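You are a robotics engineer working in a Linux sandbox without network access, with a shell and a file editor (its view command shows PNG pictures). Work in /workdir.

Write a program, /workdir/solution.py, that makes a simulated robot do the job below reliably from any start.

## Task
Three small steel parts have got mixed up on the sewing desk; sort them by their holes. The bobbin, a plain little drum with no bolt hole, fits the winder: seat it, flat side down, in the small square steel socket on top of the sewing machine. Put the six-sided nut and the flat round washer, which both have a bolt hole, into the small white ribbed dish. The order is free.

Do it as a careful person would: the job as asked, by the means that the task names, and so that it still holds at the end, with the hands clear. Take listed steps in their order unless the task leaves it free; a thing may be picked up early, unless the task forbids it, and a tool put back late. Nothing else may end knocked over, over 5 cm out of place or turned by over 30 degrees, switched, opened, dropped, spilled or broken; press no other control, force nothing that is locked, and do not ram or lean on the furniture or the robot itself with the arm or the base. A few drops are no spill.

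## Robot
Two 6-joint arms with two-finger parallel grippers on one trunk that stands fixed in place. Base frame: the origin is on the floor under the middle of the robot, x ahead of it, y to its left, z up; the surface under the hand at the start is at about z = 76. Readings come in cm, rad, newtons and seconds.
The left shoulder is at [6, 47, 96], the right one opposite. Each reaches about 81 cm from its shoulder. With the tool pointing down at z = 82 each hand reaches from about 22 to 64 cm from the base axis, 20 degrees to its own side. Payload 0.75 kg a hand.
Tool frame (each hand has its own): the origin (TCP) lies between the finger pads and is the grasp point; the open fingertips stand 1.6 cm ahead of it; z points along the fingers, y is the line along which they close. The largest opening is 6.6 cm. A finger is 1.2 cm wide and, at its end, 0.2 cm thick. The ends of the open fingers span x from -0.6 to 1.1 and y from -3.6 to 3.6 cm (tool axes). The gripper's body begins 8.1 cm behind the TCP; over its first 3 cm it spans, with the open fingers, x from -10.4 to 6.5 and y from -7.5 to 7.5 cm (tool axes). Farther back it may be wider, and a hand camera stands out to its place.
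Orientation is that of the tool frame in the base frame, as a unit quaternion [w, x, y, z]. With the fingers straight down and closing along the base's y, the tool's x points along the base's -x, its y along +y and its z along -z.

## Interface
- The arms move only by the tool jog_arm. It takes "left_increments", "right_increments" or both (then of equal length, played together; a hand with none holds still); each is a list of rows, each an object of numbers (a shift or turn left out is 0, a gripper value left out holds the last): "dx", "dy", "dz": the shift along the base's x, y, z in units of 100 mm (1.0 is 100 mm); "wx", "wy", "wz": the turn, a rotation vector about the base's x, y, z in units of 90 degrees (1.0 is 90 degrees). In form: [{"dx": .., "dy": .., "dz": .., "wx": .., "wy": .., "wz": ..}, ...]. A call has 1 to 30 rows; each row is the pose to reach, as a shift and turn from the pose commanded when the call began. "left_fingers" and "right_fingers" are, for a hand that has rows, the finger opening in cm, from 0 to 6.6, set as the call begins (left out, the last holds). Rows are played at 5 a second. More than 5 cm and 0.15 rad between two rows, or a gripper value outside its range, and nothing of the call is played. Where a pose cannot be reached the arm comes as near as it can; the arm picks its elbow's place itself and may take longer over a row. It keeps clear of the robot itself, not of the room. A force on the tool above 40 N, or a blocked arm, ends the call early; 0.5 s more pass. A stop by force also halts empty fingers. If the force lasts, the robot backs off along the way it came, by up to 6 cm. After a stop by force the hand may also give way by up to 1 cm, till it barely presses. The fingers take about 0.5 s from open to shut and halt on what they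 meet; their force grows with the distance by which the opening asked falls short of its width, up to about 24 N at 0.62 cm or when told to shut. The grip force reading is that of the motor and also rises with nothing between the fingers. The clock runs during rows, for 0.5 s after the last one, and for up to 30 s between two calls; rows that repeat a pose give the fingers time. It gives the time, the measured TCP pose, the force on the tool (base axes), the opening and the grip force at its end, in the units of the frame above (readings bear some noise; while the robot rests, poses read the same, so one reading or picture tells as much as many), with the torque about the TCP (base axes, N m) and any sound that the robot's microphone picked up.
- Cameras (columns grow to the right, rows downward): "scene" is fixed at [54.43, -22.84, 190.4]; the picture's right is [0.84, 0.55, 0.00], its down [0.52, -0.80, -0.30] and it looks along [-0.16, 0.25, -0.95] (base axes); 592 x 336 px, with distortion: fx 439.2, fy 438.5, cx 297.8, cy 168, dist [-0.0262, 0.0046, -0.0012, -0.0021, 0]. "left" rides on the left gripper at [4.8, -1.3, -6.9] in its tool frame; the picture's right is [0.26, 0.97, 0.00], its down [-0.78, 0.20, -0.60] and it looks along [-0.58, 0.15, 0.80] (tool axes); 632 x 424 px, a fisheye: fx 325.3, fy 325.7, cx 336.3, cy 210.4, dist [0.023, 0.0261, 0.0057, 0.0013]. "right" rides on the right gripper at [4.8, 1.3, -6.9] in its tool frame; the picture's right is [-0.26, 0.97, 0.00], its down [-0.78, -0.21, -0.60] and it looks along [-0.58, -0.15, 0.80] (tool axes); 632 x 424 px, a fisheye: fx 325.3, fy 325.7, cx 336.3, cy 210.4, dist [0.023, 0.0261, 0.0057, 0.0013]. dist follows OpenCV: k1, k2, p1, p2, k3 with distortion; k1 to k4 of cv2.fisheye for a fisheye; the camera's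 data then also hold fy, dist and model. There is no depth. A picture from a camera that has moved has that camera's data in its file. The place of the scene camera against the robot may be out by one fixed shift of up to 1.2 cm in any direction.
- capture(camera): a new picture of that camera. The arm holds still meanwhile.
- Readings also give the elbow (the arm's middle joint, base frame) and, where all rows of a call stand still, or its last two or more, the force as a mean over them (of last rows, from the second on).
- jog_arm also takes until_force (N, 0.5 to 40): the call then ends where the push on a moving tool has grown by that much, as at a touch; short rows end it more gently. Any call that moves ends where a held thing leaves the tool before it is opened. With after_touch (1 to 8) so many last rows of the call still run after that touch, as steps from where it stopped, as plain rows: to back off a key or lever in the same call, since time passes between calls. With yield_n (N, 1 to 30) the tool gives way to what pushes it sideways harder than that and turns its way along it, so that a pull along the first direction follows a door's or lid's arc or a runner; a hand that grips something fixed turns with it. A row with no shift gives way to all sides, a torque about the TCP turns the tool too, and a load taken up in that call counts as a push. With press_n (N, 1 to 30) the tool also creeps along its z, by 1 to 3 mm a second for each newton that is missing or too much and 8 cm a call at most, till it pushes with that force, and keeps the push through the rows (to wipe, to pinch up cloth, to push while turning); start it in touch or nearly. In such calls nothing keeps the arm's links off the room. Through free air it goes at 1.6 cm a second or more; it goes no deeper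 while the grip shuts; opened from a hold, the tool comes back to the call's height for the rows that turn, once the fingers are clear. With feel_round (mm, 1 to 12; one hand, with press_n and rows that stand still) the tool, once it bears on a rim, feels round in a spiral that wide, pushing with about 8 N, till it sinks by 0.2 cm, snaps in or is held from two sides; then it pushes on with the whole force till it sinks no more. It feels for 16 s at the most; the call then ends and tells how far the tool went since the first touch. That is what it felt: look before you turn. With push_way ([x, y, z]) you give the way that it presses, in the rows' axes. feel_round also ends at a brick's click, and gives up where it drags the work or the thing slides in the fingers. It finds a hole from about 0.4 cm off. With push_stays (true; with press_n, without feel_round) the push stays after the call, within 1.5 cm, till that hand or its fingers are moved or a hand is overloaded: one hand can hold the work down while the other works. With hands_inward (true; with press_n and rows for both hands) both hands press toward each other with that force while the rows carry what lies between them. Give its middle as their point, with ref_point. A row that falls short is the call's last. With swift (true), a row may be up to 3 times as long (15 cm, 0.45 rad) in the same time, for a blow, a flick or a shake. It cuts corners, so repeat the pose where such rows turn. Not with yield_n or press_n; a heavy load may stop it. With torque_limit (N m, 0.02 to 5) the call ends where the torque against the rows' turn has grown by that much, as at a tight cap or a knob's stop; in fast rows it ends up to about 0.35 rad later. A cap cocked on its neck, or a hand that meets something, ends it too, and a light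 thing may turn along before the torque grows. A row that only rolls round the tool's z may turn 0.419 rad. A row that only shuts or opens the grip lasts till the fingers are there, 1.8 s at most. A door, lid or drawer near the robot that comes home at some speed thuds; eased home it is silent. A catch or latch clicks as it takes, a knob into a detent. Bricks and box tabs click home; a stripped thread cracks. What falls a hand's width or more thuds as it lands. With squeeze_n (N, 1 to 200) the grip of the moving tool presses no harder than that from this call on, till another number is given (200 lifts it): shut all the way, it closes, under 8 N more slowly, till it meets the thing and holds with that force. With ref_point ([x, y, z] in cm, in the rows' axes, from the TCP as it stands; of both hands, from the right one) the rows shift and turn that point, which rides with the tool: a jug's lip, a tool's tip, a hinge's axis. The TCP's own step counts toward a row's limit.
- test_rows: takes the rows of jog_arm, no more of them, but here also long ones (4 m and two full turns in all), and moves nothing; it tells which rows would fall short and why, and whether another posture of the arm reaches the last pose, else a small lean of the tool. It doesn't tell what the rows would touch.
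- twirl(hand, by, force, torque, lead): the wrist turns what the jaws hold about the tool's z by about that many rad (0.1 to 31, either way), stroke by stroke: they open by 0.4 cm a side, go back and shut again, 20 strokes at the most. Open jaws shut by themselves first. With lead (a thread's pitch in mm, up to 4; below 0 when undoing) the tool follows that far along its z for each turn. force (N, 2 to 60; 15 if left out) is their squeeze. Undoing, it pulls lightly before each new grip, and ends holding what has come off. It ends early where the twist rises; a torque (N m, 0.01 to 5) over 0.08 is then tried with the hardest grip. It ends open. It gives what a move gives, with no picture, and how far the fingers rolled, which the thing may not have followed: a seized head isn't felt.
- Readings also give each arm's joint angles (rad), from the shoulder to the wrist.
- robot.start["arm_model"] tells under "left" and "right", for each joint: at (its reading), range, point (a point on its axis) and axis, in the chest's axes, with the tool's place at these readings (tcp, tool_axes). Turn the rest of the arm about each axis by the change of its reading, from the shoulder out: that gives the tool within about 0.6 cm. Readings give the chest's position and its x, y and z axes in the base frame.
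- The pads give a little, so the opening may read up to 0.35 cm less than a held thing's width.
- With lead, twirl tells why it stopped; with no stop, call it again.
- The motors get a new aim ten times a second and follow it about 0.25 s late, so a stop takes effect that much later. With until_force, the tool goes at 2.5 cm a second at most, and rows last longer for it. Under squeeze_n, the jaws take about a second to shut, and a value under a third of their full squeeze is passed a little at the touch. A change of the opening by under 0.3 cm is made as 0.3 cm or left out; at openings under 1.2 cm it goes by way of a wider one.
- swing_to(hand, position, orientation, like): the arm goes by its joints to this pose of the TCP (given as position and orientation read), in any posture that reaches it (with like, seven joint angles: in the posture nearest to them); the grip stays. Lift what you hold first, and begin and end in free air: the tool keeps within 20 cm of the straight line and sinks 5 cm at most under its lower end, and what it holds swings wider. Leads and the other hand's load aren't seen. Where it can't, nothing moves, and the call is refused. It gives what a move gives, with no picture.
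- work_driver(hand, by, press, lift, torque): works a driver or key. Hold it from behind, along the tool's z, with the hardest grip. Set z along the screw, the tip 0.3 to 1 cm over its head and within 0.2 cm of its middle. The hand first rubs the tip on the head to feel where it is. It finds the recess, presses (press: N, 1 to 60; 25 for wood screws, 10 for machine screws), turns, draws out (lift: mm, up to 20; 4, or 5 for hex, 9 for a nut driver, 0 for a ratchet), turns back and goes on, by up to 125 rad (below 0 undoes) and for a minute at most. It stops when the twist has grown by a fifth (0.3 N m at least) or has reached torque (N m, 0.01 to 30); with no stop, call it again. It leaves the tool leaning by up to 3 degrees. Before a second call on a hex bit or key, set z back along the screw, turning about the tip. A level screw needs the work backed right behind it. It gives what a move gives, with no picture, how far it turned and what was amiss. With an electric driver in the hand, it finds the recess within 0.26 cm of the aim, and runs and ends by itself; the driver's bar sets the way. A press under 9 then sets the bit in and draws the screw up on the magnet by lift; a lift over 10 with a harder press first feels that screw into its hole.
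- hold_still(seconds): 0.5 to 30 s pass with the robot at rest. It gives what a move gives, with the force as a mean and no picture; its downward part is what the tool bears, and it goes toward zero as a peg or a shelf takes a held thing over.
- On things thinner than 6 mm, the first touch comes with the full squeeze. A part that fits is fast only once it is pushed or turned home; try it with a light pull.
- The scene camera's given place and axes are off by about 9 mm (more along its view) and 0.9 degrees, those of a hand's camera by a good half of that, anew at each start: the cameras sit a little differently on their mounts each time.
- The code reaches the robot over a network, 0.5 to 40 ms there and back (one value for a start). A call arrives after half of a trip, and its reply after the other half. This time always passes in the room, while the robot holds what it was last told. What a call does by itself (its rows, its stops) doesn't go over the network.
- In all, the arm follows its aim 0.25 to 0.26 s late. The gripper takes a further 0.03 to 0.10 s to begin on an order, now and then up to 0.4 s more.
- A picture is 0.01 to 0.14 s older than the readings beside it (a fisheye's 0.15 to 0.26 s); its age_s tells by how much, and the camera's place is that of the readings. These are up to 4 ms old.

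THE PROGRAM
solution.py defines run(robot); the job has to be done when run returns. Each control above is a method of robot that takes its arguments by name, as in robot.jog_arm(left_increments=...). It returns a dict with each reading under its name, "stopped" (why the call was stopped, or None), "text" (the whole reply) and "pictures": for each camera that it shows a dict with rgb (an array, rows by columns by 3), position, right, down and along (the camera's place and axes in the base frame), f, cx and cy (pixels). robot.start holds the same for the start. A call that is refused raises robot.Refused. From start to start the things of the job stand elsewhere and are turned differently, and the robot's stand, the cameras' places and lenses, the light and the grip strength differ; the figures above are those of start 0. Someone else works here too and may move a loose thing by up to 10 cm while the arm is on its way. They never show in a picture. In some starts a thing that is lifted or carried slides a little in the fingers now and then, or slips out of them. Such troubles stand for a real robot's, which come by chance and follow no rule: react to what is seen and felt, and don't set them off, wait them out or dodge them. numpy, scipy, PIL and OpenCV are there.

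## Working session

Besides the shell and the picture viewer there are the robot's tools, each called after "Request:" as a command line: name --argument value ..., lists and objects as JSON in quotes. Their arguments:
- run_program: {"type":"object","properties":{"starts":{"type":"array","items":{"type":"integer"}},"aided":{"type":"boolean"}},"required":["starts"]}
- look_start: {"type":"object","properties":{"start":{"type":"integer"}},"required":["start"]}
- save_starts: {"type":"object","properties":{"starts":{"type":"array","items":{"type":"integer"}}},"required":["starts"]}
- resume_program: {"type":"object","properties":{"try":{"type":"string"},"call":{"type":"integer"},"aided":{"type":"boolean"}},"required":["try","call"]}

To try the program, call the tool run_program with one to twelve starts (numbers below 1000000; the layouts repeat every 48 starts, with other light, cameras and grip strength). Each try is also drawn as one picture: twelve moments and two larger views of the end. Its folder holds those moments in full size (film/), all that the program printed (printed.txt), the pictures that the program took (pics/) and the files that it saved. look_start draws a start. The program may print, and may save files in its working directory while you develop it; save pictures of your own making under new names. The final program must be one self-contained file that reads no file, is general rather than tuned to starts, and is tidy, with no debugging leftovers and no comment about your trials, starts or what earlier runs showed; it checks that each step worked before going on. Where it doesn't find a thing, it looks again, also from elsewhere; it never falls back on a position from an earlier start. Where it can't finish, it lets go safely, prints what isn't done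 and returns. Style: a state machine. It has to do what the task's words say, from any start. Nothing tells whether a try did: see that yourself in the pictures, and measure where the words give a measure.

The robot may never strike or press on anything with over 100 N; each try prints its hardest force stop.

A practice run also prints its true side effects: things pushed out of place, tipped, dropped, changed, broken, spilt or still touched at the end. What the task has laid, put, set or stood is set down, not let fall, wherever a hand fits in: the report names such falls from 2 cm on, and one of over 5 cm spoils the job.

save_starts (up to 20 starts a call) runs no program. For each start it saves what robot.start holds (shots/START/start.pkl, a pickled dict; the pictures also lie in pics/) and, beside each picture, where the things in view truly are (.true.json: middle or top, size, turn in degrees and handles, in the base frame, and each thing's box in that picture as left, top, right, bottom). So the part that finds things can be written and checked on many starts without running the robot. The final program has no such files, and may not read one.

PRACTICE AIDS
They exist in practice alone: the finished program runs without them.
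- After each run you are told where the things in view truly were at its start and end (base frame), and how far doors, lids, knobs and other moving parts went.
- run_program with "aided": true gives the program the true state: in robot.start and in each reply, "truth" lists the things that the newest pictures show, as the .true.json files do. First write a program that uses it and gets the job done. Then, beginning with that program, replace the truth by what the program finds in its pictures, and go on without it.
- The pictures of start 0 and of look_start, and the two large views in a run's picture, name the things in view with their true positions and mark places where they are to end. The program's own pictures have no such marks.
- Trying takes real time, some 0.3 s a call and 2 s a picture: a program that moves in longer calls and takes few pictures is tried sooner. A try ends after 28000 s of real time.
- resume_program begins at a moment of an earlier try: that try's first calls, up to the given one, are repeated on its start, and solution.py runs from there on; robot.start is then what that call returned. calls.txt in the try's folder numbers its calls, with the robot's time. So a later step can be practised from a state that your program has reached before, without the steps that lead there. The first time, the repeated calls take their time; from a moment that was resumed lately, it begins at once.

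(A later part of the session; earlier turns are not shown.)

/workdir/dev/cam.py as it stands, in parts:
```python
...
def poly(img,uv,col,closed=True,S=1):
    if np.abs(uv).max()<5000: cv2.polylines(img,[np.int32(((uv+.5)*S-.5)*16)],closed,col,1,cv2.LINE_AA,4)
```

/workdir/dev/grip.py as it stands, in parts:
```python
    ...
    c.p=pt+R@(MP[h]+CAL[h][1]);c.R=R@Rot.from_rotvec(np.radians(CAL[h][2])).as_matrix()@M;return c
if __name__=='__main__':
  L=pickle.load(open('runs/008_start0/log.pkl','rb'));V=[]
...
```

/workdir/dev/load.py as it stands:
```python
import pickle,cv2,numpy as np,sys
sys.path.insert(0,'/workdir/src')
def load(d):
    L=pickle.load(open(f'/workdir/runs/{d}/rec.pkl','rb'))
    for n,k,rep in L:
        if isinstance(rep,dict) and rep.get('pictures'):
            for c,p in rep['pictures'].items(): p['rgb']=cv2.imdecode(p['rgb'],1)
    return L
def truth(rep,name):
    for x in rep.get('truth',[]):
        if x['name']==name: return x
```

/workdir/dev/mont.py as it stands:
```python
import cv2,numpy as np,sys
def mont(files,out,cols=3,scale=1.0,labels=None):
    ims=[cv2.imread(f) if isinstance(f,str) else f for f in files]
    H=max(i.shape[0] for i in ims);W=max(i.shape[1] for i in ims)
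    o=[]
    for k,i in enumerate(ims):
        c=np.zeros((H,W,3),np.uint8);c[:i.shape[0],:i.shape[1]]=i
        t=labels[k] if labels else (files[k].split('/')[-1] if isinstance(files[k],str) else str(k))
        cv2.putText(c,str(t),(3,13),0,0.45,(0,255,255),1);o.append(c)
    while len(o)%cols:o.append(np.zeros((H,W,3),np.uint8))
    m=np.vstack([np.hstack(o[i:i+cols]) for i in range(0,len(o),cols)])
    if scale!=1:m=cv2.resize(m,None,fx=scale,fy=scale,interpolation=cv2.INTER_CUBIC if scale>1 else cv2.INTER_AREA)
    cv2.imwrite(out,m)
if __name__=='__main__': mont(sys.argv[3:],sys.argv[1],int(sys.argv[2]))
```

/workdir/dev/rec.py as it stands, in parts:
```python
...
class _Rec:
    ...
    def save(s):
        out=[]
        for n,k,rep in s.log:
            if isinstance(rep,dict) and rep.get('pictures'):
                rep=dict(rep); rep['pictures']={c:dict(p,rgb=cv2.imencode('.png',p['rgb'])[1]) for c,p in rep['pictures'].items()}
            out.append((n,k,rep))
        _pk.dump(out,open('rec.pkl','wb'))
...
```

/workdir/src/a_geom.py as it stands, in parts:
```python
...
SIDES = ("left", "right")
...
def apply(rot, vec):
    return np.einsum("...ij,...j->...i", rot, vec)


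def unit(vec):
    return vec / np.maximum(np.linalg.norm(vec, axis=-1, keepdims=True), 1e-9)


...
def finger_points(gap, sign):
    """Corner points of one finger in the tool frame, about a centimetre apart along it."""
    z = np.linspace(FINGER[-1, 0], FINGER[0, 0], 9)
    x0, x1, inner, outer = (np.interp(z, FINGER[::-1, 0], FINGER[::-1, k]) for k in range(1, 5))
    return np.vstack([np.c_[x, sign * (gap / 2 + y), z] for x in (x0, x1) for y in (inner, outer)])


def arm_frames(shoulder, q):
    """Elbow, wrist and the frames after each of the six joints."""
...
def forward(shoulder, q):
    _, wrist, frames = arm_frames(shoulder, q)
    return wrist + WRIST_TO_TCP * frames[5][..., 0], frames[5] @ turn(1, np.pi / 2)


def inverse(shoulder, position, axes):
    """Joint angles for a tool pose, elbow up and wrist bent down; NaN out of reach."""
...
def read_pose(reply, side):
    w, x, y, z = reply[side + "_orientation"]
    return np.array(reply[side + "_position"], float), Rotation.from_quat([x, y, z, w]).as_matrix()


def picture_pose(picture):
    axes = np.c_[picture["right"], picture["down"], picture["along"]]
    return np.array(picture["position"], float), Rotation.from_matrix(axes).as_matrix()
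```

View /workdir/pics/m0.png

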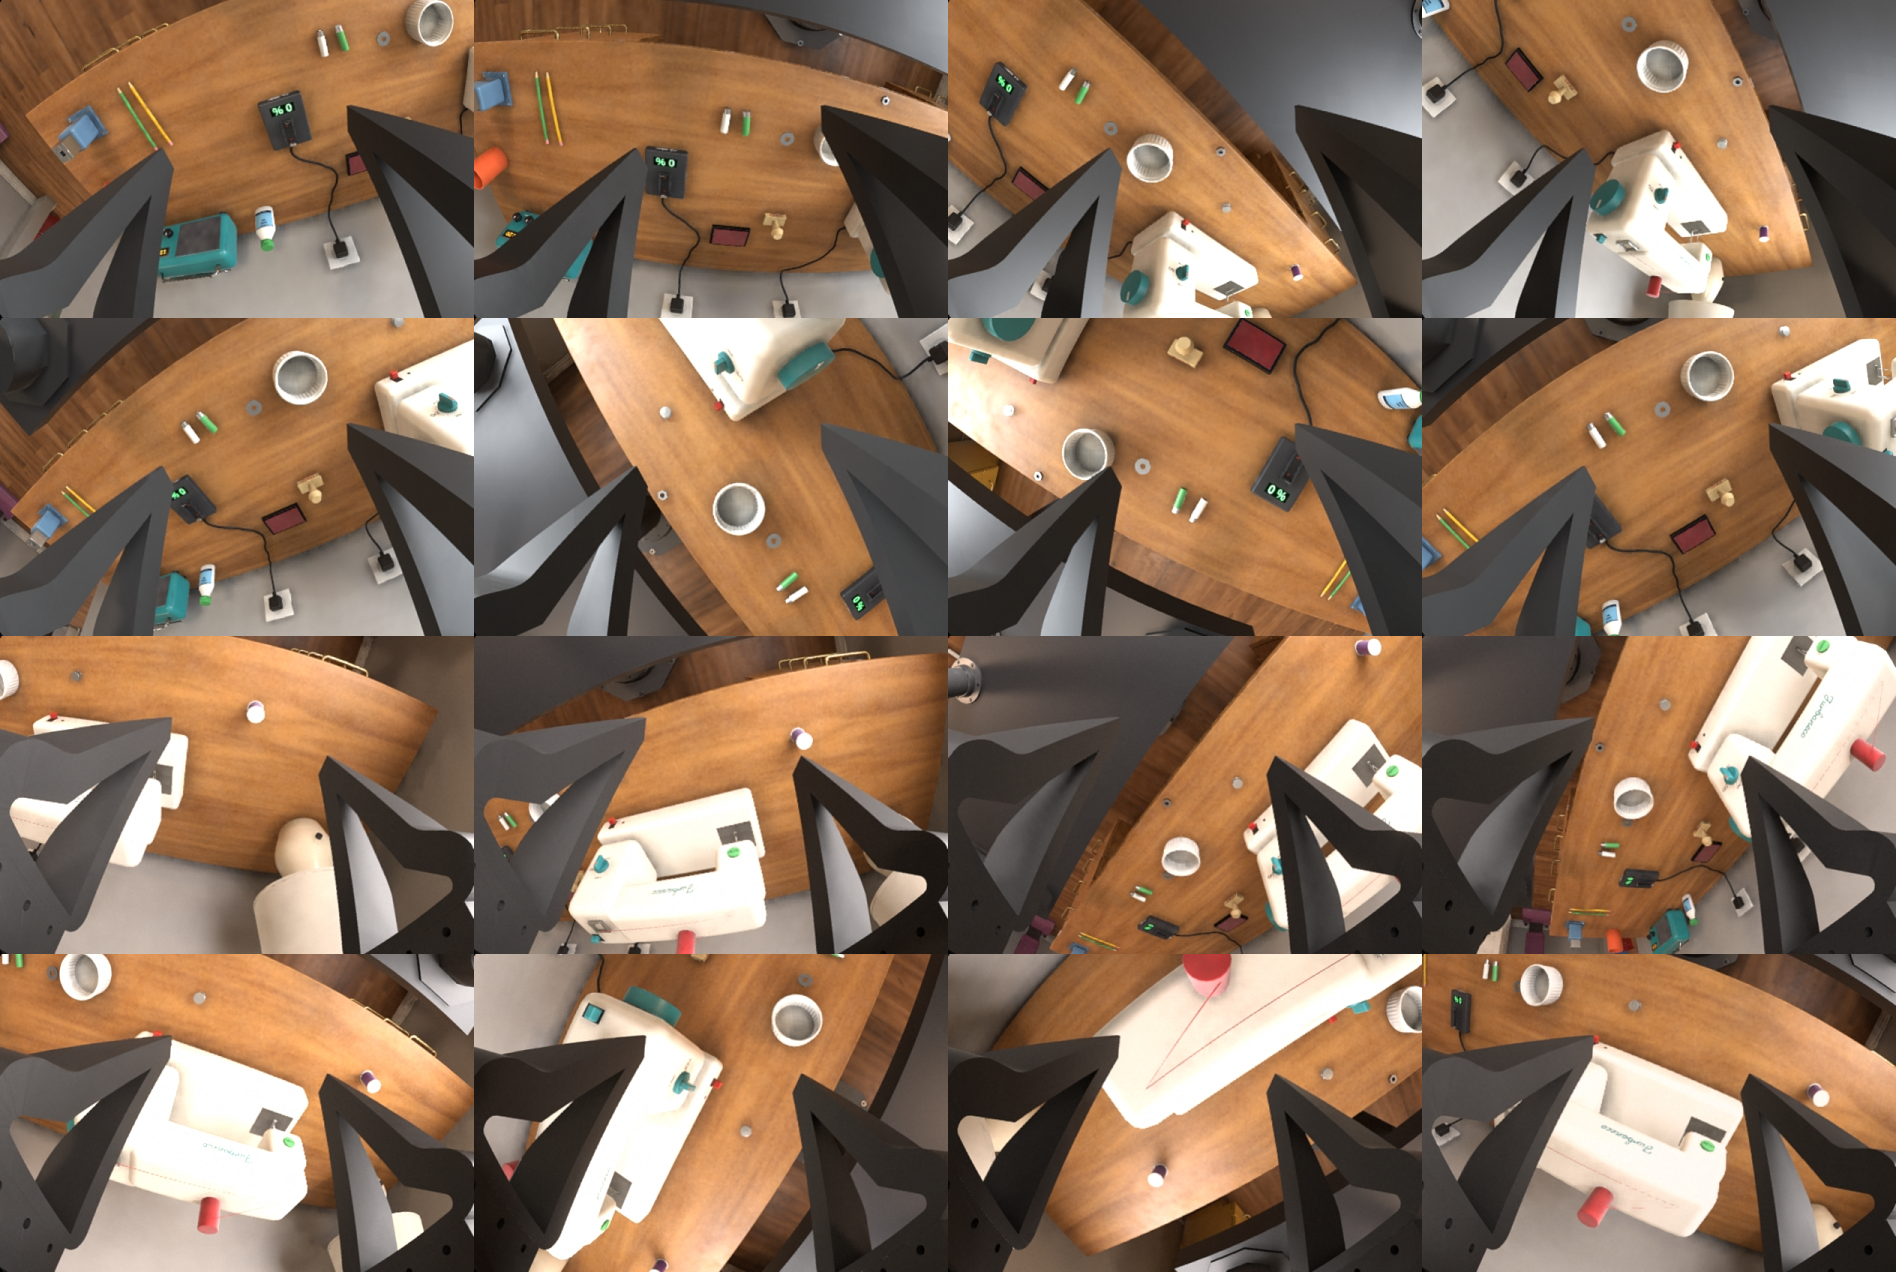

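```bash
cd /workdir && cat dev/cam.py dev/ba2.py | head -150; python3 - <<'EOF'
import sys; sys.path.insert(0,'/workdir/dev')
from load import *
L=load('009_start11')
c=[r for n,k,r in L if n=='capture'][3]
print(c['truth'][:3]); print({k:v for k,v in c['pictures']['right'].items() if k!='rgb'})
EOF
```

```text
import numpy as np,cv2,pickle
from scipy.spatial.transform import Rotation as Rot
np.set_printoptions(precision=3,suppress=True,linewidth=200)
def qmat(q): return Rot.from_quat([q[1],q[2],q[3],q[0]]).as_matrix()
class Cam:
    def __init__(s,p):
        s.rgb=p['rgb'];s.p=np.array(p['position'],float)
        M=np.c_[p['right'],p['down'],p['along']];U,_,V=np.linalg.svd(M);s.R=U@V
        s.f=np.array([p['f'],p['fy']]);s.c=np.array([p['cx'],p['cy']]);s.k=np.array(p['dist']);s.fish=p['model']=='fisheye'
    def pc(s,Q):
        Q=np.atleast_2d(Q)
        if s.fish:
            r=np.hypot(Q[:,0],Q[:,1])+1e-12;t=np.arctan2(r,Q[:,2]);t2=t*t;k=s.k
            return Q[:,:2]*(t*(1+t2*(k[0]+t2*(k[1]+t2*(k[2]+t2*k[3]))))/r)[:,None]*s.f+s.c
        x,y=Q[:,0]/Q[:,2],Q[:,1]/Q[:,2];r2=x*x+y*y;k=s.k;g=1+r2*(k[0]+r2*(k[1]+r2*k[4]))
        return np.c_[x*g+2*k[2]*x*y+k[3]*(r2+2*x*x),y*g+k[2]*(r2+2*y*y)+2*k[3]*x*y]*s.f+s.c
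    def proj(s,P): return s.pc((np.atleast_2d(P)-s.p)@s.R)
    def rayc(s,uv):
        uv=np.atleast_2d(np.array(uv,float));m=(uv-s.c)/s.f
        if s.fish:
            td=np.linalg.norm(m,axis=1)+1e-12;t=td.copy();k=s.k
            for _ in range(12):
                t2=t*t;t=td/(1+t2*(k[0]+t2*(k[1]+t2*(k[2]+t2*k[3]))))
            return np.c_[m/td[:,None]*np.sin(t)[:,None],np.cos(t)]
        x=m.copy()
        for _ in range(6): x=x+m-(s.pc(np.c_[x,np.ones(len(x))])-s.c)/s.f
        d=np.c_[x,np.ones(len(x))];return d/np.linalg.norm(d,axis=1)[:,None]
    def ray(s,uv): return s.rayc(uv)@s.R.T
    def onz(s,uv,z):
        d=s.ray(uv);return s.p+d*((z-s.p[2])/d[:,2])[:,None]
def circle(c,r,n=40):
    a=np.linspace(0,2*np.pi,n,endpoint=False);return np.array(c)+np.c_[r*np.cos(a),r*np.sin(a),0*a]
def poly(img,uv,col,closed=True,S=1):
    if np.abs(uv).max()<5000: cv2.polylines(img,[np.int32(((uv+.5)*S-.5)*16)],closed,col,1,cv2.LINE_AA,4)
import sys;sys.path.insert(0,'dev')
from cam import *;from kin import *
import scipy.sparse as sp, scipy.sparse.linalg as sl
from scipy.optimize import least_squares
run=sys.argv[1]
V,tracks,masks=pickle.load(open(f'runs/{run}/tracks.pkl','rb'))
n=len(V);P0=np.array([v['cam'].p for v in V]);R0=np.array([v['cam'].R for v in V])
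ci=np.array([a[0] for t in tracks for a in t]);pi=np.array([k for k,t in enumerate(tracks) for a in t])
uv=np.array([V[a[0]]['uv'][a[1]] for t in tracks for a in t]);rc=V[0]['cam'].rayc(uv)
e1=np.cross([0,1,0],rc);e1/=np.linalg.norm(e1,axis=1)[:,None];B=np.stack([e1,np.cross(rc,e1)],1)*325
P,R=P0.copy(),R0.copy()
def tri(w):
    d=np.einsum('nij,nj->ni',R[ci],rc);A=(np.eye(3)-d[:,:,None]*d[:,None])*w[:,None,None]
    M=np.zeros((len(tracks),3,3));b=np.zeros((len(tracks),3));np.add.at(M,pi,A);np.add.at(b,pi,np.einsum('nij,nj->ni',A,P[ci]))
    t=np.clip((76-P[ci,2])/np.minimum(d[:,2],-0.2),5,80);g=P[ci]+d*t[:,None];G=np.zeros_like(b);G[pi]=g
    return np.linalg.solve(M+0.01*np.eye(3),(b+0.01*G)[...,None])[...,0]
w=np.ones(len(ci));X=tri(w)
def sk(v):
    z=0*v[:,0];return np.stack([np.stack([z,-v[:,2],v[:,1]],1),np.stack([v[:,2],z,-v[:,0]],1),np.stack([-v[:,1],v[:,0],z],1)],1)
for it in range(60):
    c=max(0.7,20*0.85**it)
    D=X[pi]-P[ci];dist=np.linalg.norm(D,axis=1);u=D/dist[:,None]
    BW=np.einsum('nkj,nij->nki',B,R[ci]);r=np.einsum('nki,ni->nk',BW,u)
    JX=np.einsum('nki,nij->nkj',BW,np.eye(3)-u[:,:,None]*u[:,None])/dist[:,None,None]
    JR=np.einsum('nki,nij->nkj',BW,sk(u));JC=np.concatenate([-JX,JR],2)
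    e=np.linalg.norm(r,axis=1);w=1/(1+(e/c)**2)**2/c**2*(np.einsum('ni,nij,nj->n',u,R[ci],rc)>0)
    m=len(tracks);Hp=np.zeros((m,3,3));gp=np.zeros((m,3));Hc=np.zeros((n,6,6));gc=np.zeros((n,6))
    np.add.at(Hp,pi,np.einsum('n,nki,nkj->nij',w,JX,JX));np.add.at(gp,pi,np.einsum('n,nki,nk->ni',w,JX,r))
    np.add.at(Hc,ci,np.einsum('n,nki,nkj->nij',w,JC,JC));np.add.at(gc,ci,np.einsum('n,nki,nk->ni',w,JC,r))
    W=np.einsum('n,nki,nkj->nij',w,JC,JX)
    pw=np.r_[[1/1.**2]*3,[1/0.06**2]*3];Hc+=np.diag(pw);gc+=pw*np.c_[P-P0,Rot.from_matrix(R@R0.transpose(0,2,1)).as_rotvec()]
    Hp+=np.eye(3)*0.02
    Wm=sp.coo_matrix((W.ravel(),((ci[:,None,None]*6+np.arange(6)[:,None]+np.zeros(3,int)).ravel(),(pi[:,None,None]*3+np.arange(3)+np.zeros((6,1),int)).ravel())),shape=(6*n,3*m)).tocsr()
    Hi=sp.bsr_matrix((np.linalg.inv(Hp),np.arange(m),np.arange(m+1))).tocsr()
    S=sp.block_diag(list(Hc)).toarray()-(Wm@Hi@Wm.T).toarray()
    dc=np.linalg.solve(S,-(gc.ravel()-Wm@(Hi@gp.ravel())));dx=Hi@(-gp.ravel()-Wm.T@dc)
    dc=dc.reshape(n,6);P=P+dc[:,:3];R=Rot.from_rotvec(dc[:,3:]).as_matrix()@R;X=X+dx.reshape(m,3)
print('med err',np.median(e),'inl',(e<1.5).mean())
good=np.bincount(pi,e<1.5)>=3;sig=np.sqrt(np.linalg.eigvalsh(np.linalg.inv(Hp))[:,2]);good&=sig<0.3
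sel=good&(abs(X[:,2]-76)<1.5)&(X[:,0]>27)&(X[:,0]<80)
f=least_squares(lambda a:X[sel,2]-a[0]-a[1]*(X[sel,0]-40)-a[2]*X[sel,1],[76,0,0],loss='cauchy',f_scale=0.05)
print('plane',f.x,np.median(abs(f.fun)),sel.sum())
nn=np.array([-f.x[1],-f.x[2],1]);nn/=np.linalg.norm(nn);Q=Rot.from_rotvec(np.cross(nn,[0,0,1])).as_matrix()
o=np.array([40,0,f.x[0]]);T=lambda A:(A-o)@Q.T+[40,0,76]
X,P,R=T(X),T(P),Q@R
for k,v in enumerate(V): v['cam'].p0,v['cam'].R0=P0[k],R0[k];v['cam'].p,v['cam'].R=P[k],R[k]
def ortho(c,ctr,half=2.5,res=0.025):
    g=np.arange(-half,half+1e-6,res);xx,yy=np.meshgrid(g,g);u=c.proj(np.c_[xx.ravel()+ctr[0],yy.ravel()+ctr[1],0*xx.ravel()+ctr[2]]).astype(np.float32).reshape(len(g),len(g),2)
    return cv2.remap(c.rgb,u,None,cv2.INTER_CUBIC).astype(float),cv2.remap(masks[c.h].astype(np.float32),u,None,cv2.INTER_LINEAR),g
TR={'bobbin':([35.4,12,77.2],1.05),'nut':([35.1,3.8,76.8],.9),'washer':([44.1,-2,76.2],1.5),'bat1':([38,-30,76.7],0),'bat2':([38,-34,76.7],0),'sock':([52.2,8,102.7],0)}
ims=[];A=[];Bt=[]
for nm,(ctr,rad) in TR.items():
    acc=0;ww=0
    for v in V:
        c=v['cam'];c.h=v['h'];d=np.array(ctr)-c.p
        if d@c.R[:,2]<0:continue
        im,mk,g=ortho(c,ctr,3)
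        if mk[60:180,60:180].mean()<0.95: continue
        if nm!='sock' and (im[...,0]-im[...,2]).mean()<35: continue
        wt=mk/np.linalg.norm(d)**2;acc=acc+im*wt[...,None];ww=ww+wt
    im=acc/(ww[...,None]+1e-12);ims.append(np.uint8(np.clip(im,0,255))[:,:,::-1].copy());cv2.drawMarker(ims[-1],(120,120),(0,255,0))
    if rad:
        s=(im[...,0]-im[...,2])/(im[...,0]+im[...,2]+1);k=circle([0,0,0],rad/0.025)
        ker=np.zeros((161,161),np.float32);cv2.circle(ker,(80,80),int(rad/.025)+8,1,-1);cv2.circle(ker,(80,80),int(rad/.025),-1,-1);cv2.circle(ker,(80,80),int(rad/.025)-8,0,-1)
        sc=cv2.filter2D(s.astype(np.float32),-1,ker);iy,ix=np.unravel_index(sc.argmax(),sc.shape)
        A.append([ctr[0]+g[ix],ctr[1]+g[iy]]);Bt.append(ctr[:2]);print(nm,g[ix],g[iy])
from mont import mont
mont(ims,'pics/m0.png',3,2)
A=np.array(A)@[1,1j];Bt=np.array(Bt)@[1,1j];a=((Bt-Bt.mean())*(A-A.mean()).conj()).sum()/(abs(A-A.mean())**2).sum();print('scale',abs(a),'rot',np.degrees(np.angle(a)),abs(a*(A-A.mean())+Bt.mean()-Bt))
Q=rz(np.angle(a));T=lambda Z:abs(a)*(Z-[A.mean().real,A.mean().imag,76])@Q.T+[Bt.mean().real,Bt.mean().imag,76]
X=T(X)
for v in V: c=v['cam'];c.p=T(c.p);c.R=Q@c.R;v.pop('d')
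pickle.dump((V,X[good],masks),open(f'runs/{run}/ba.pkl','wb'))
[{'name': 'bobbin', 'centre': [36.7, 11.2, 76.6], 'size': [2.1, 2.0, 1.2], 'yaw': -166.0, 'tilt': 0, 'foot_top_z': [76.0, 77.2]}, {'name': 'bobbin winder seat', 'top': [52.2, 8.0, 102.0], 'size': [2.6, 2.6], 'yaw': -90.0}, {'name': 'hex nut', 'centre': [27.6, -1.6, 76.4], 'size': [2.0, 1.7, 0.8], 'yaw': 87.0, 'tilt': 0, 'foot_top_z': [76.0, 76.8]}]
{'position': array([ 20.97, -21.03, 121.51]), 'right': array([-0.8656,  0.4437, -0.2319]), 'down': array([0.2168, 0.7498, 0.6252]), 'along': array([ 0.4513,  0.4909, -0.7452]), 'f': 325.3, 'cx': 336.3, 'cy': 210.4, 'fy': 325.7, 'dist': array([0.023 , 0.0261, 0.0057, 0.0013]), 'model': 'fisheye', 'age_s': 0.184}
```

```bash
cd /workdir && cat > src/b_calib.py <<'EOF'


# ---------------------------------------------------------------- cameras and their calibration

class View:
    """A fisheye picture of a hand camera; the calibration sets its true position and axes."""

    def __init__(self, side, picture, q, gap):
        self.side, self.q, self.gap = side, q, gap
        self.rgb = np.ascontiguousarray(picture["rgb"])
        self.focal = np.array([picture["f"], picture["fy"]])
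        self.centre = np.array([picture["cx"], picture["cy"]])
        self.dist = np.r_[np.asarray(picture["dist"])[::-1], 1.0]
        self.position = self.axes = self.free = None

    def pixels(self, local):
        radius = np.hypot(local[..., 0], local[..., 1]) + 1e-12
        angle = np.arctan2(radius, local[..., 2])
        return local[..., :2] * (angle * np.polyval(self.dist, angle ** 2) / radius)[..., None] * self.focal + self.centre

    def local_rays(self, pixels):
        m = (np.asarray(pixels, float) - self.centre) / self.focal
        radius = np.linalg.norm(m, axis=-1, keepdims=True) + 1e-12
        angle = radius
        for _ in range(12):
            angle = radius / np.polyval(self.dist, angle ** 2)
        return np.concatenate([m / radius * np.sin(angle), np.cos(angle)], -1)

    def project(self, points):
        return self.pixels((points - self.position) @ self.axes)

    def rays(self, pixels):
        return self.local_rays(pixels) @ self.axes.T

    def sample(self, image, points):
        """The image at the given points in the room (zero outside the picture)."""
        pixels = self.project(points).astype(np.float32)
        flat = pixels if pixels.ndim == 3 else pixels.reshape(-1, 1, 2)
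        return cv2.remap(image, flat, None, cv2.INTER_LINEAR).reshape(pixels.shape[:-1] + image.shape[2:])


class Calibration:
    """Finds each arm's joint offsets, the seat of its camera and the desk's height from matches between pictures."""

    SPREAD = np.r_[np.tile(np.r_[np.radians([1.5, 1.5, 1.5, 3, 3, 3]), [0.5] * 3, np.radians([0.4] * 3)], 2), 1.0]

    def __init__(self, start, shoulders, desk):
        self.shoulders, self.given_desk = shoulders, desk
        self.x = np.zeros(len(self.SPREAD))
        self.views, self.features, self.matches = [], [], []
        self.sift = cv2.SIFT_create(2000, contrastThreshold=0.006)
        self.given_mount = {}
        for side in SIDES:
            (tcp, tool), (eye, axes) = read_pose(start, side), picture_pose(start["pictures"][side])
            self.given_mount[side] = tool.T @ (eye - tcp), tool.T @ axes

    @property
    def desk(self):
        return self.given_desk + self.x[-1]

    def offsets(self, side, x=None):
        return (self.x if x is None else x)[12 * SIDES.index(side):][:12]

    def mount(self, side, x=None):
        """The camera's position and axes in its tool frame."""
        (eye, axes), offsets = self.given_mount[side], self.offsets(side, x)
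        return eye + offsets[6:9], Rotation.from_rotvec(offsets[9:]).as_matrix() @ axes

    def tool(self, side, q, x=None):
        """Where the tool truly is when the joints read q."""
        return forward(self.shoulders[side], q + self.offsets(side, x)[:6])

    def joints(self, side, position, axes):
        """What the joints have to read for the tool to be truly there."""
        return inverse(self.shoulders[side], position, axes) - self.offsets(side)[:6]

    def camera(self, side, q, x=None):
        (tcp, tool), (eye, axes) = self.tool(side, q, x), self.mount(side, x)
        return tcp + tool @ eye, tool @ axes

    def view(self, side, picture, gap):
        (eye, axes), (mount_eye, mount_axes) = picture_pose(picture), self.given_mount[side]
        tool = axes @ mount_axes.T
        view = View(side, picture, inverse(self.shoulders[side], eye - tool @ mount_eye, tool), gap)
        self.place(view)
        return view

    def place(self, view):
        """Sets a view's true pose, and the part of its picture that the fingers leave free."""
        view.position, view.axes = self.camera(view.side, view.q)
        eye, axes = self.mount(view.side)
        view.free = np.ones(view.rgb.shape[:2], np.float32)
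        for sign in (-1, 1):
            outline = view.pixels((finger_points(view.gap, sign) - eye) @ axes)
            cv2.fillConvexPoly(view.free, cv2.convexHull(np.int32(outline)), 0)
        view.free = cv2.erode(view.free, np.ones((7, 7)), borderValue=0)

    def add(self, view):
        grey = cv2.cvtColor(view.rgb, cv2.COLOR_RGB2GRAY)
        points, codes = self.sift.detectAndCompute(grey, np.uint8(view.free))
        if len(points) < 10:
            return
        pixels = np.array([p.pt for p in points]) - 0.25
        codes = np.sqrt(codes / np.maximum(codes.sum(1, keepdims=True), 1e-6))
        for k, (other, (other_pixels, other_codes)) in enumerate(zip(self.views, self.features)):
            likeness = codes @ other_codes.T
            best = likeness.argmax(1)
            second, first = np.sqrt(np.maximum(2 - 2 * np.partition(likeness, -2, 1)[:, -2:], 0)).T
            good = (first < 0.75 * second) & (likeness.argmax(0)[best] == np.arange(len(best)))
            good &= np.linalg.norm(pixels - other_pixels[best], axis=1) > 4
            count = good.sum()
            self.matches.append(np.c_[np.full(count, len(self.views)), np.full(count, k), view.local_rays(pixels[good]),
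                                      other.local_rays(other_pixels[best[good]])])
        self.views.append(view)
        self.features.append((pixels, codes))

    def misfits(self, x, matches):
        """Per match, in pixels: how far its two rays pass each other, and how far off the desk they meet."""
        eyes, axes = np.zeros((len(self.views), 3)), np.zeros((len(self.views), 3, 3))
        for side in SIDES:
            own = [k for k, view in enumerate(self.views) if view.side == side]
            if own:
                eyes[own], axes[own] = self.camera(side, np.array([self.views[k].q for k in own]), x)
        i, j = matches[:, :2].astype(int).T
        a, b = apply(axes[i], matches[:, 2:5]), apply(axes[j], matches[:, 5:8])
        base = eyes[j] - eyes[i]
        across_a, across_b = np.cross(base, a), np.cross(base, b)
        passing = (across_a * b).sum(1) / np.sqrt((across_a ** 2 + across_b ** 2).sum(1) + 1e-6)
        along = unit(base * [1, 1, 0])
        spots, blur = [], 0
        for eye, ray in ((eyes[i], a), (eyes[j], b)):
            fall = np.maximum(-ray[:, 2], 0.05)
            reach = (eye[:, 2] - self.given_desk - x[-1]) / fall
            spots.append(((eye + ray * reach[:, None]) * along).sum(1))
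            blur = blur + reach ** 2 * (1 + ((ray * along).sum(1) / fall) ** 2)
        return np.r_[passing, (spots[0] - spots[1]) / np.sqrt(blur)] * self.views[0].focal[0]

    def solve(self, widths):
        """Robust Gauss-Newton steps, one for each width (pixels) of the loss. Returns how many matches agree."""
        matches = np.vstack(self.matches)
        for width in widths:
            misfit = self.misfits(self.x, matches)
            slopes = np.stack([self.misfits(self.x + step, matches) - misfit
                               for step in np.diag(self.SPREAD) * 1e-4], 1) * 1e4
            passing, off_desk = (misfit.reshape(2, -1) / width) ** 2
            weights = np.r_[1 + passing, 1 + passing + off_desk] ** -2 / (3 * width) ** 2
            normal = slopes.T @ (slopes * weights[:, None]) + np.eye(len(self.x))
            self.x = self.x - self.SPREAD * np.linalg.solve(normal, slopes.T @ (weights * misfit) + self.x / self.SPREAD)
        for view in self.views:
            self.place(view)
        return int((passing < 1).sum())
EOF
cat > dev/lib.py <<'EOF'
import sys,glob,time,os,pickle
sys.path.insert(0,'/workdir/dev')
from load import load,truth
exec(''.join(open(f).read() for f in sorted(glob.glob('/workdir/src/*.py'))))
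np.set_printoptions(precision=2,suppress=True,linewidth=200)
SH={'left':np.array([6,47.,96]),'right':np.array([6,-47.,96])}
def views_of(L,cal):
    V=[];gap={'left':6.6,'right':6.6}
    for n,k,r in L[1:]:
        if isinstance(r,dict):
            for s in SIDES: gap[s]=r.get(s+'_finger_gap',gap[s])
        if n=='capture' and k['camera']!='scene':
            v=cal.view(k['camera'],r['pictures'][k['camera']],gap[k['camera']]);v.truth=r.get('truth',[]);V.append(v)
    return V
RUNS=['009_start%d'%s for s in (1,2,3,5,8,11,14,19,23,29,34,45)]
EOF
cat > dev/tcal.py <<'EOF'
from lib import *
for run in RUNS:
    L=load(run);t=time.time();cal=Calibration(L[0][2],SH,76.)
    V=views_of(L,cal)
    S=[v for v in V if v.side=='right'][:8]+[v for v in V if v.side=='left'][:8]
    for v in S: cal.add(v)
    t1=time.time()
    n=cal.solve(np.r_[np.geomspace(30,0.7,16),[.7]*3]);m=np.vstack(cal.matches);r=np.abs(cal.misfits(cal.x,m).reshape(2,-1));ok=r[0]<1.5
    print(run,len(S),len(m),n,'med %.2f ondesk %d desk %.2f'%(np.median(r[0][ok]),(ok&(r[1]<1)).sum(),cal.desk),'t %.1f %.1f'%(t1-t,time.time()-t1))
    for s in SIDES: o=cal.offsets(s);print('   ',s[0],np.degrees(o[:6]),o[6:9],np.degrees(o[9:]))
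    np.save(f'/workdir/runs/{run}/x.npy',cal.x)
EOF
cd dev && python3 tcal.py
```

```text
009_start1 16 12547 10531 med 0.19 ondesk 10026 desk 75.86 t 3.2 1.9
    l [-0.49  0.69 -1.01  2.51  1.74  2.6 ] [-0.63  0.11  0.19] [-0.49  0.22  0.05]
    r [ 0.52 -0.25  0.77 -0.66 -2.7   2.14] [ 0.21  0.4  -1.04] [ 0.19 -0.32  0.02]
009_start2 8 3890 3144 med 0.20 ondesk 2791 desk 76.47 t 1.1 0.6
    l [0. 0. 0. 0. 0. 0.] [0. 0. 0.] [0. 0. 0.]
    r [ 0.   -0.12 -0.75  1.9  -0.51 -0.37] [-0.33  0.05 -0.38] [-0.14  0.13 -0.01]
009_start3 16 4772 2821 med 0.29 ondesk 2355 desk 76.11 t 2.9 0.8
    l [ 0.74 -0.17  0.2  -2.12  0.84  2.86] [ 0.36 -0.13 -0.47] [0.5  0.07 0.05]
    r [-0.43 -0.06 -0.02  0.99  1.6   1.  ] [ 0.31  0.18 -0.09] [0.01 0.22 0.01]
009_start5 16 3529 1840 med 0.31 ondesk 1306 desk 76.10 t 2.8 0.6
    l [-1.05  0.39 -0.53  3.4  -0.88  2.75] [ 0.02 -0.17  0.13] [ 0.16 -0.13  0.06]
    r [ 0.71 -0.26 -0.23 -1.93 -0.84 -1.22] [-0.38  0.59 -0.43] [-0.48 -0.33 -0.06]
009_start8 16 5356 3421 med 0.26 ondesk 2955 desk 76.29 t 2.8 0.8
    l [-0.88 -0.1   0.05  2.94  0.66 -3.61] [-0.07  0.04  1.37] [ 0.    0.   -0.07]
    r [-0.33 -0.46 -0.55  1.33  2.3  -1.53] [-0.24 -0.01 -0.43] [-0.27  0.13 -0.03]
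009_start11 16 11233 9088 med 0.19 ondesk 8673 desk 76.29 t 2.7 1.6
    l [ 0.45 -0.22 -0.08  0.49  0.61  1.61] [-0.22  0.33 -0.68] [0.47 0.42 0.01]
    r [-0.08 -0.59  0.18  2.11 -2.34  3.99] [-0.27 -0.06  1.32] [ 0.31 -0.11  0.07]
009_start14 16 6334 4273 med 0.24 ondesk 3890 desk 76.11 t 2.6 0.9
    l [ 1.64  0.19  0.31 -1.43  2.59  0.97] [0.34 0.16 0.1 ] [-0.02 -0.15  0.  ]
    r [ 0.53 -0.14  0.57  2.01 -3.76 -3.44] [-0.12  0.23  0.21] [-0.04  0.33 -0.08]
009_start19 16 6254 4262 med 0.25 ondesk 3740 desk 76.43 t 2.7 0.9
    l [-0.13 -0.56 -0.23 -0.58  0.16  0.29] [-0.57  0.29  0.2 ] [ 0.31  0.24 -0.  ]
    r [-1.3  -0.51 -0.26  3.06  1.68  3.11] [ 0.16  0.15 -0.51] [ 0.02 -0.38  0.05]
009_start23 8 3898 2941 med 0.27 ondesk 2742 desk 76.22 t 0.8 0.6
    l [0. 0. 0. 0. 0. 0.] [0. 0. 0.] [0. 0. 0.]
    r [-0.   -0.24  0.43  1.9  -0.42 -0.48] [-1.02  0.09  0.22] [-0.55 -0.44 -0.03]
009_start29 16 5945 4077 med 0.23 ondesk 3600 desk 75.66 t 2.8 0.9
    l [-0.55  0.76 -0.07  3.56  0.21 -2.75] [ 0.3   0.44 -0.55] [ 0.37 -0.7  -0.08]
    r [ 0.22  0.49 -0.37  0.95 -1.44 -1.92] [-0.18 -0.53 -0.79] [ 0.18 -0.34 -0.01]
009_start34 16 5110 3059 med 0.29 ondesk 2671 desk 76.05 t 2.9 0.8
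    l [ 0.62  0.05  0.18 -0.11  0.02 -1.42] [-0.7   0.37  1.02] [-0.14 -0.1  -0.04]
    r [ 0.44 -0.21  0.03  0.26 -1.86  0.28] [ 0.37 -0.09 -1.1 ] [-0.18 -0.03  0.02]
009_start45 16 4239 2418 med 0.30 ondesk 1904 desk 76.12 t 2.8 0.7
    l [ 0.72 -0.15  0.05 -2.61  0.2   3.92] [0.46 0.25 0.02] [0.64 0.14 0.05]
    r [ 0.31 -0.02 -0.11 -1.4   1.11  1.59] [-0.32  0.08 -0.54] [-0.33 -0.29  0.02]
```

```bash
cd /workdir/dev && cat > tcal2.py <<'EOF'
from lib import *
class Cal2(Calibration):
    def __init__(s,*a,extra=0,desk_sd=1):
        super().__init__(*a); s.SPREAD=np.r_[Calibration.SPREAD[:24],np.tile(np.radians([1,1,1,1])*extra+1e-9,2),desk_sd]; s.x=np.zeros(len(s.SPREAD))
    def tool(s,side,q,x=None):
        x=s.x if x is None else x
        sh=s.shoulders[side]; el,wr,fr=arm_frames(sh,q); com=wr+9*fr[5][...,0]-1.5*fr[5][...,2]*0
        g=np.array([0,0,-1.])
        def tq(o,ax,*pm): return sum(m*(np.cross(p-o,g)*ax).sum(-1) for p,m in pm)
        mid=(el+wr)/2
        t=np.zeros(np.shape(q))
        c=x[24+4*SIDES.index(side):][:4]
        t[...,1]=c[0]*tq(sh,fr[1][...,1],((sh+el)/2,1.),(mid,1.),(com,1.))/100
        t[...,2]=c[1]*tq(el,fr[2][...,1],(mid,1.),(com,1.))/50
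        t[...,3]=c[2]*tq(wr,fr[3][...,0],(com,1.))/9
        t[...,4]=c[3]*tq(wr,fr[4][...,1],(com,1.))/9
        return forward(sh,q+s.offsets(side,x)[:6]+t)
if __name__=='__main__':
  for run in ['009_start%d'%s for s in (3,5,8,11,14,29,34)]:
    L=load(run);cal=Calibration(L[0][2],SH,76.)
    V=views_of(L,cal)
    cal.x=np.load(f'/workdir/runs/{run}/x.npy')
    for v in V: cal.place(v);cal.add(v)
    m=np.vstack(cal.matches);i,j=m[:,:2].astype(int).T
    low=np.array([v.position[2]<105 for v in V]);close=low[i]|low[j]
    for extra,dsd in ((0,1),(0,.02),(1,1),(1,.02)):
        c=Cal2(L[0][2],SH,76.,extra=extra,desk_sd=dsd);c.views,c.matches=cal.views,cal.matches;c.x[:24]=cal.x[:24]
        n=c.solve(np.r_[np.geomspace(5,0.7,6),[.7]*4]);r=np.abs(c.misfits(c.x,m).reshape(2,-1));ok=r[0]<3
        print(run[4:],extra,dsd,n,(ok&(r[1]<1)).sum(),'close %d med %.2f %.2f desk %.2f'%((ok&close).sum(),np.median(r[0][ok&close]),np.median(r[1][ok&close]),c.desk),c.x[6:9],c.x[18:21],np.degrees(c.x[24:32]) if extra else '')
EOF
python3 tcal2.py
```

```text
start3 0 1 6374 5867 close 4124 med 0.43 0.54 desk 75.95 [ 0.46 -0.13 -0.44] [ 0.35  0.16 -0.08] 
start3 0 0.02 6369 5877 close 4124 med 0.43 0.54 desk 76.00 [ 0.46 -0.13 -0.46] [ 0.35  0.16 -0.1 ] 
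start3 1 1 6416 5892 close 4124 med 0.42 0.54 desk 76.12 [ 0.36 -0.16 -0.51] [ 0.38  0.17 -0.13] [ 0.27 -0.03 -0.21 -0.03  0.03  0.06 -0.04  0.03]
start3 1 0.02 6416 5885 close 4124 med 0.42 0.54 desk 76.00 [ 0.36 -0.16 -0.44] [ 0.37  0.17 -0.01] [ 0.26 -0.02 -0.15  0.03  0.04  0.08  0.06  0.13]
start5 0 1 3858 3012 close 2304 med 0.45 0.74 desk 76.07 [ 0.02 -0.21  0.16] [-0.43  0.54 -0.44] 
start5 0 0.02 3865 3016 close 2307 med 0.45 0.74 desk 76.00 [ 0.02 -0.21  0.19] [-0.43  0.53 -0.38] 
start5 1 1 3877 3004 close 2306 med 0.45 0.73 desk 76.01 [-0.   -0.19  0.09] [-0.39  0.56 -0.38] [ 0.17 -0.14 -0.06 -0.17 -0.21  0.05  0.15  0.2 ]
start5 1 0.02 3875 3004 close 2306 med 0.45 0.73 desk 76.00 [ 0.   -0.19  0.1 ] [-0.39  0.55 -0.37] [ 0.16 -0.14 -0.06 -0.17 -0.21  0.05  0.15  0.21]
start8 0 1 6015 5512 close 2435 med 0.32 0.38 desk 76.18 [-0.11  0.03  1.42] [-0.28 -0.11 -0.43] 
start8 0 0.02 6014 5515 close 2438 med 0.32 0.37 desk 76.01 [-0.14  0.04  1.48] [-0.29 -0.11 -0.36] 
start8 1 1 6035 5527 close 2433 med 0.32 0.38 desk 76.27 [-0.11  0.03  1.33] [-0.24 -0.1  -0.48] [ 0.06 -0.07 -0.09 -0.11 -0.15 -0.33  0.08  0.  ]
start8 1 0.02 6032 5545 close 2432 med 0.32 0.38 desk 76.00 [-0.14  0.03  1.51] [-0.27 -0.1  -0.29] [ 0.01 -0.07  0.07  0.06 -0.13 -0.29  0.28  0.17]
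start11 0 1 16795 16140 close 8142 med 0.27 0.33 desk 76.27 [-0.26  0.29 -0.68] [-0.16 -0.05  1.34] 
start11 0 0.02 16711 16097 close 8138 med 0.27 0.33 desk 76.03 [-0.31  0.32 -0.61] [-0.2  -0.07  1.42] 
start11 1 1 16852 16125 close 8142 med 0.26 0.32 desk 76.55 [-0.23  0.27 -0.84] [-0.17 -0.05  1.08] [ 0.05 -0.03 -0.17 -0.08  0.11  0.11 -0.29 -0.29]
start11 1 0.02 16805 16107 close 8143 med 0.27 0.33 desk 76.01 [-0.3   0.29 -0.4 ] [-0.24 -0.07  1.53] [ 0.06 -0.1   0.25  0.34  0.16  0.16  0.13  0.11]
start14 0 1 6744 6329 close 2257 med 0.29 0.33 desk 76.11 [0.39 0.17 0.07] [-0.21  0.2   0.18] 
start14 0 0.02 6733 6302 close 2256 med 0.28 0.32 desk 76.00 [0.39 0.17 0.1 ] [-0.21  0.19  0.22] 
start14 1 1 6795 6356 close 2259 med 0.29 0.32 desk 76.03 [0.29 0.14 0.16] [-0.25  0.19  0.32] [ 0.4  -0.23  0.03  0.05  0.14  0.26  0.12  0.2 ]
start14 1 0.02 6798 6354 close 2259 med 0.29 0.32 desk 76.00 [0.29 0.14 0.17] [-0.25  0.19  0.35] [ 0.41 -0.23  0.04  0.06  0.15  0.25  0.14  0.22]
start29 0 1 7675 7010 close 3996 med 0.27 0.32 desk 75.73 [ 0.36  0.46 -0.61] [-0.14 -0.56 -0.82] 
start29 0 0.02 7652 7012 close 3994 med 0.27 0.32 desk 75.99 [ 0.34  0.46 -0.69] [-0.09 -0.53 -0.91] 
start29 1 1 7683 7031 close 3993 med 0.27 0.32 desk 75.65 [ 0.31  0.47 -0.44] [-0.18 -0.57 -0.7 ] [ 0.28  0.1   0.24  0.1   0.1  -0.28  0.1   0.18]
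start29 1 0.02 7681 7028 close 3994 med 0.28 0.32 desk 76.00 [ 0.3   0.47 -0.63] [-0.15 -0.55 -0.98] [ 0.28  0.02  0.04 -0.02  0.11 -0.27 -0.15 -0.06]
start34 0 1 5542 4952 close 2765 med 0.38 0.49 desk 75.97 [-0.71  0.38  1.03] [ 0.44 -0.12 -1.11] 
start34 0 0.02 5545 4947 close 2765 med 0.38 0.49 desk 76.00 [-0.71  0.38  1.02] [ 0.44 -0.12 -1.12] 
start34 1 1 5536 4946 close 2765 med 0.38 0.49 desk 75.96 [-0.7   0.36  0.92] [ 0.43 -0.12 -1.06] [ 0.06 -0.09 -0.18 -0.15  0.05 -0.02  0.07  0.07]
start34 1 0.02 5529 4943 close 2765 med 0.38 0.49 desk 76.00 [-0.7   0.36  0.9 ] [ 0.43 -0.11 -1.09] [ 0.05 -0.09 -0.2  -0.17  0.05 -0.02  0.04  0.04]
```

```bash
cd /workdir/dev && cat > tcal3.py <<'EOF'
from lib import *
from tcal2 import Cal2
class Cal3(Cal2):
    def __init__(s,*a,extra=0,desk_sd=1,lens=0):
        super().__init__(*a,extra=extra,desk_sd=desk_sd); s.SPREAD=np.r_[s.SPREAD[:-1],np.tile([.01,.01,.01,.01],2)*lens+1e-9,desk_sd]; s.x=np.zeros(len(s.SPREAD))
    def misfits(s,x,m):
        m=m.copy();sd=np.array([SIDES.index(v.side) for v in s.views]);P=x[32:40].reshape(2,4)
        for c,o in ((0,2),(1,5)):
            p=P[sd[m[:,c].astype(int)]];r=m[:,o:o+3];th=np.arccos(r[:,2:]);u=unit(r[:,:2])*th*(1+p[:,:1]+p[:,3:4]*th**2)+p[:,1:3];th=np.linalg.norm(u,axis=1,keepdims=True)
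            m[:,o:o+3]=np.c_[u/th*np.sin(th),np.cos(th)]
        return super().misfits(x,m)
for run in ['009_start%d'%s for s in (3,8,11,14,29,34)]:
    L=load(run);cal=Calibration(L[0][2],SH,76.)
    V=views_of(L,cal)
    cal.x=np.load(f'/workdir/runs/{run}/x.npy')
    for v in V: cal.place(v);cal.add(v)
    m=np.vstack(cal.matches);i,j=m[:,:2].astype(int).T
    low=np.array([v.position[2]<105 for v in V]);close=low[i]|low[j]
    for extra,lens in ((0,1),(1,1)):
        c=Cal3(L[0][2],SH,76.,extra=extra,lens=lens);c.views,c.matches=cal.views,cal.matches;c.x[:24]=cal.x[:24]
        n=c.solve(np.r_[np.geomspace(5,0.7,6),[.7]*4]);r=np.abs(c.misfits(c.x,m).reshape(2,-1));ok=r[0]<3
        print(run[4:],extra,n,(ok&(r[1]<1)).sum(),'med %.2f %.2f desk %.2f'%(np.median(r[0][ok&close]),np.median(r[1][ok&close]),c.desk),c.x[6:9],c.x[18:21],100*c.x[32:40],np.degrees(c.x[24:32]) if extra else '')
EOF
python3 tcal3.py
```

```text
start3 0 6410 5882 med 0.41 0.54 desk 75.93 [ 0.4  -0.14 -0.33] [ 0.39  0.16 -0.17] [ 0.17 -0.45  0.2   0.13 -0.16  0.14 -0.27 -0.01] 
start3 1 6452 5905 med 0.41 0.53 desk 76.05 [ 0.39 -0.15 -0.43] [ 0.42  0.17 -0.21] [-0.   -0.39  0.07  0.11 -0.29  0.14 -0.23  0.08] [ 0.19  0.04 -0.18  0.01  0.07 -0.06 -0.01  0.1 ]
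start8 0 6029 5529 med 0.32 0.38 desk 76.16 [-0.11  0.01  1.41] [-0.25 -0.14 -0.53] [-0.06  0.12 -0.19  0.06 -0.22  0.4  -0.37  0.1 ] 
start8 1 6047 5559 med 0.32 0.38 desk 76.22 [-0.16  0.03  1.32] [-0.23 -0.13 -0.52] [ 0.04  0.1  -0.3  -0.01 -0.16  0.36 -0.26  0.13] [ 0.08 -0.12 -0.08 -0.11 -0.13 -0.34  0.11  0.03]
start11 0 16777 16155 med 0.26 0.32 desk 76.30 [-0.24  0.28 -0.73] [-0.06 -0.04  1.27] [-0.1  -0.13 -0.17  0.08 -0.36  0.02  0.15  0.28] 
start11 1 16898 16159 med 0.26 0.31 desk 76.53 [-0.15  0.26 -0.85] [-0.09 -0.04  1.03] [-0.35 -0.23 -0.12  0.19 -0.36  0.07 -0.    0.23] [ 0.11 -0.12 -0.09  0.04  0.15 -0.01 -0.23 -0.2 ]
start14 0 6779 6356 med 0.28 0.32 desk 76.06 [0.37 0.1  0.16] [-0.16  0.25  0.  ] [ 0.    0.16  0.21  0.19 -0.26 -0.16 -0.57 -0.13] 
start14 1 6826 6370 med 0.27 0.32 desk 75.99 [0.36 0.11 0.12] [-0.14  0.25  0.14] [-0.42  0.15 -0.02  0.25 -0.48 -0.17 -0.48  0.  ] [ 0.49 -0.16  0.08  0.11  0.21  0.27  0.16  0.24]
start29 0 7668 7020 med 0.27 0.32 desk 75.73 [ 0.35  0.44 -0.48] [-0.17 -0.56 -0.78] [ 0.17 -0.22  0.36  0.07  0.07 -0.04  0.02  0.03] 
start29 1 7681 7033 med 0.27 0.32 desk 75.65 [ 0.34  0.45 -0.44] [-0.18 -0.57 -0.69] [-0.02 -0.26  0.23  0.08 -0.03 -0.04  0.    0.08] [ 0.27  0.09  0.22  0.06  0.1  -0.28  0.1   0.2 ]
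start34 0 5525 4954 med 0.38 0.49 desk 75.98 [-0.54  0.31  0.85] [ 0.46 -0.13 -1.12] [-0.57  0.08  0.07  0.31 -0.08  0.17 -0.05  0.09] 
start34 1 5521 4954 med 0.38 0.49 desk 75.93 [-0.54  0.3   0.78] [ 0.47 -0.12 -1.04] [-0.6   0.09  0.07  0.3  -0.17  0.14 -0.01  0.14] [ 0.11  0.03 -0.12 -0.11  0.06 -0.01  0.12  0.14]
```

```bash
cd /workdir/dev && cat > ttip.py <<'EOF'
from lib import *
from cam import poly
tiles=[]
for run in ['009_start%d'%s for s in (8,11,29,34)]:
    L=load(run);cal=Calibration(L[0][2],SH,76.);cal.x=np.load(f'/workdir/runs/{run}/x.npy');V=views_of(L,cal)
    row=[]
    for side in SIDES:
        W=[v for v in V if v.side==side]
        v=W[8] if len(W)>12 else W[1]
        im=np.uint8(np.percentile(np.array([w.rgb for w in W]),60,axis=0))
        eye,ax=cal.mount(side)
        for sg in (-1,1):
            P=np.array([[x,sg*(v.gap/2+y),z] for x,y,z in((-.7,0,0),(-.25,0,1.55),(.8,0,1.55),(1.15,0,0),(1.15,.9,0),(.8,.25,1.55),(.8,0,1.55),(.8,.25,1.55),(-.25,.25,1.55),(-.25,0,1.55))])
            uv=v.pixels((P-eye)@ax);c=uv[2].astype(int)-[50,25];S=4
            t=cv2.resize((255*(im[c[1]:c[1]+90,c[0]:c[0]+100,::-1]/255.)**.6).astype(np.uint8),None,fx=S,fy=S,interpolation=cv2.INTER_CUBIC)
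            poly(t,uv-c,(0,255,0),False,S);row.append(t)
    tiles.append(np.hstack(row))
cv2.imwrite('../pics/m0.png',np.vstack(tiles))
EOF
python3 ttip.py
```

```text
(no output)
```

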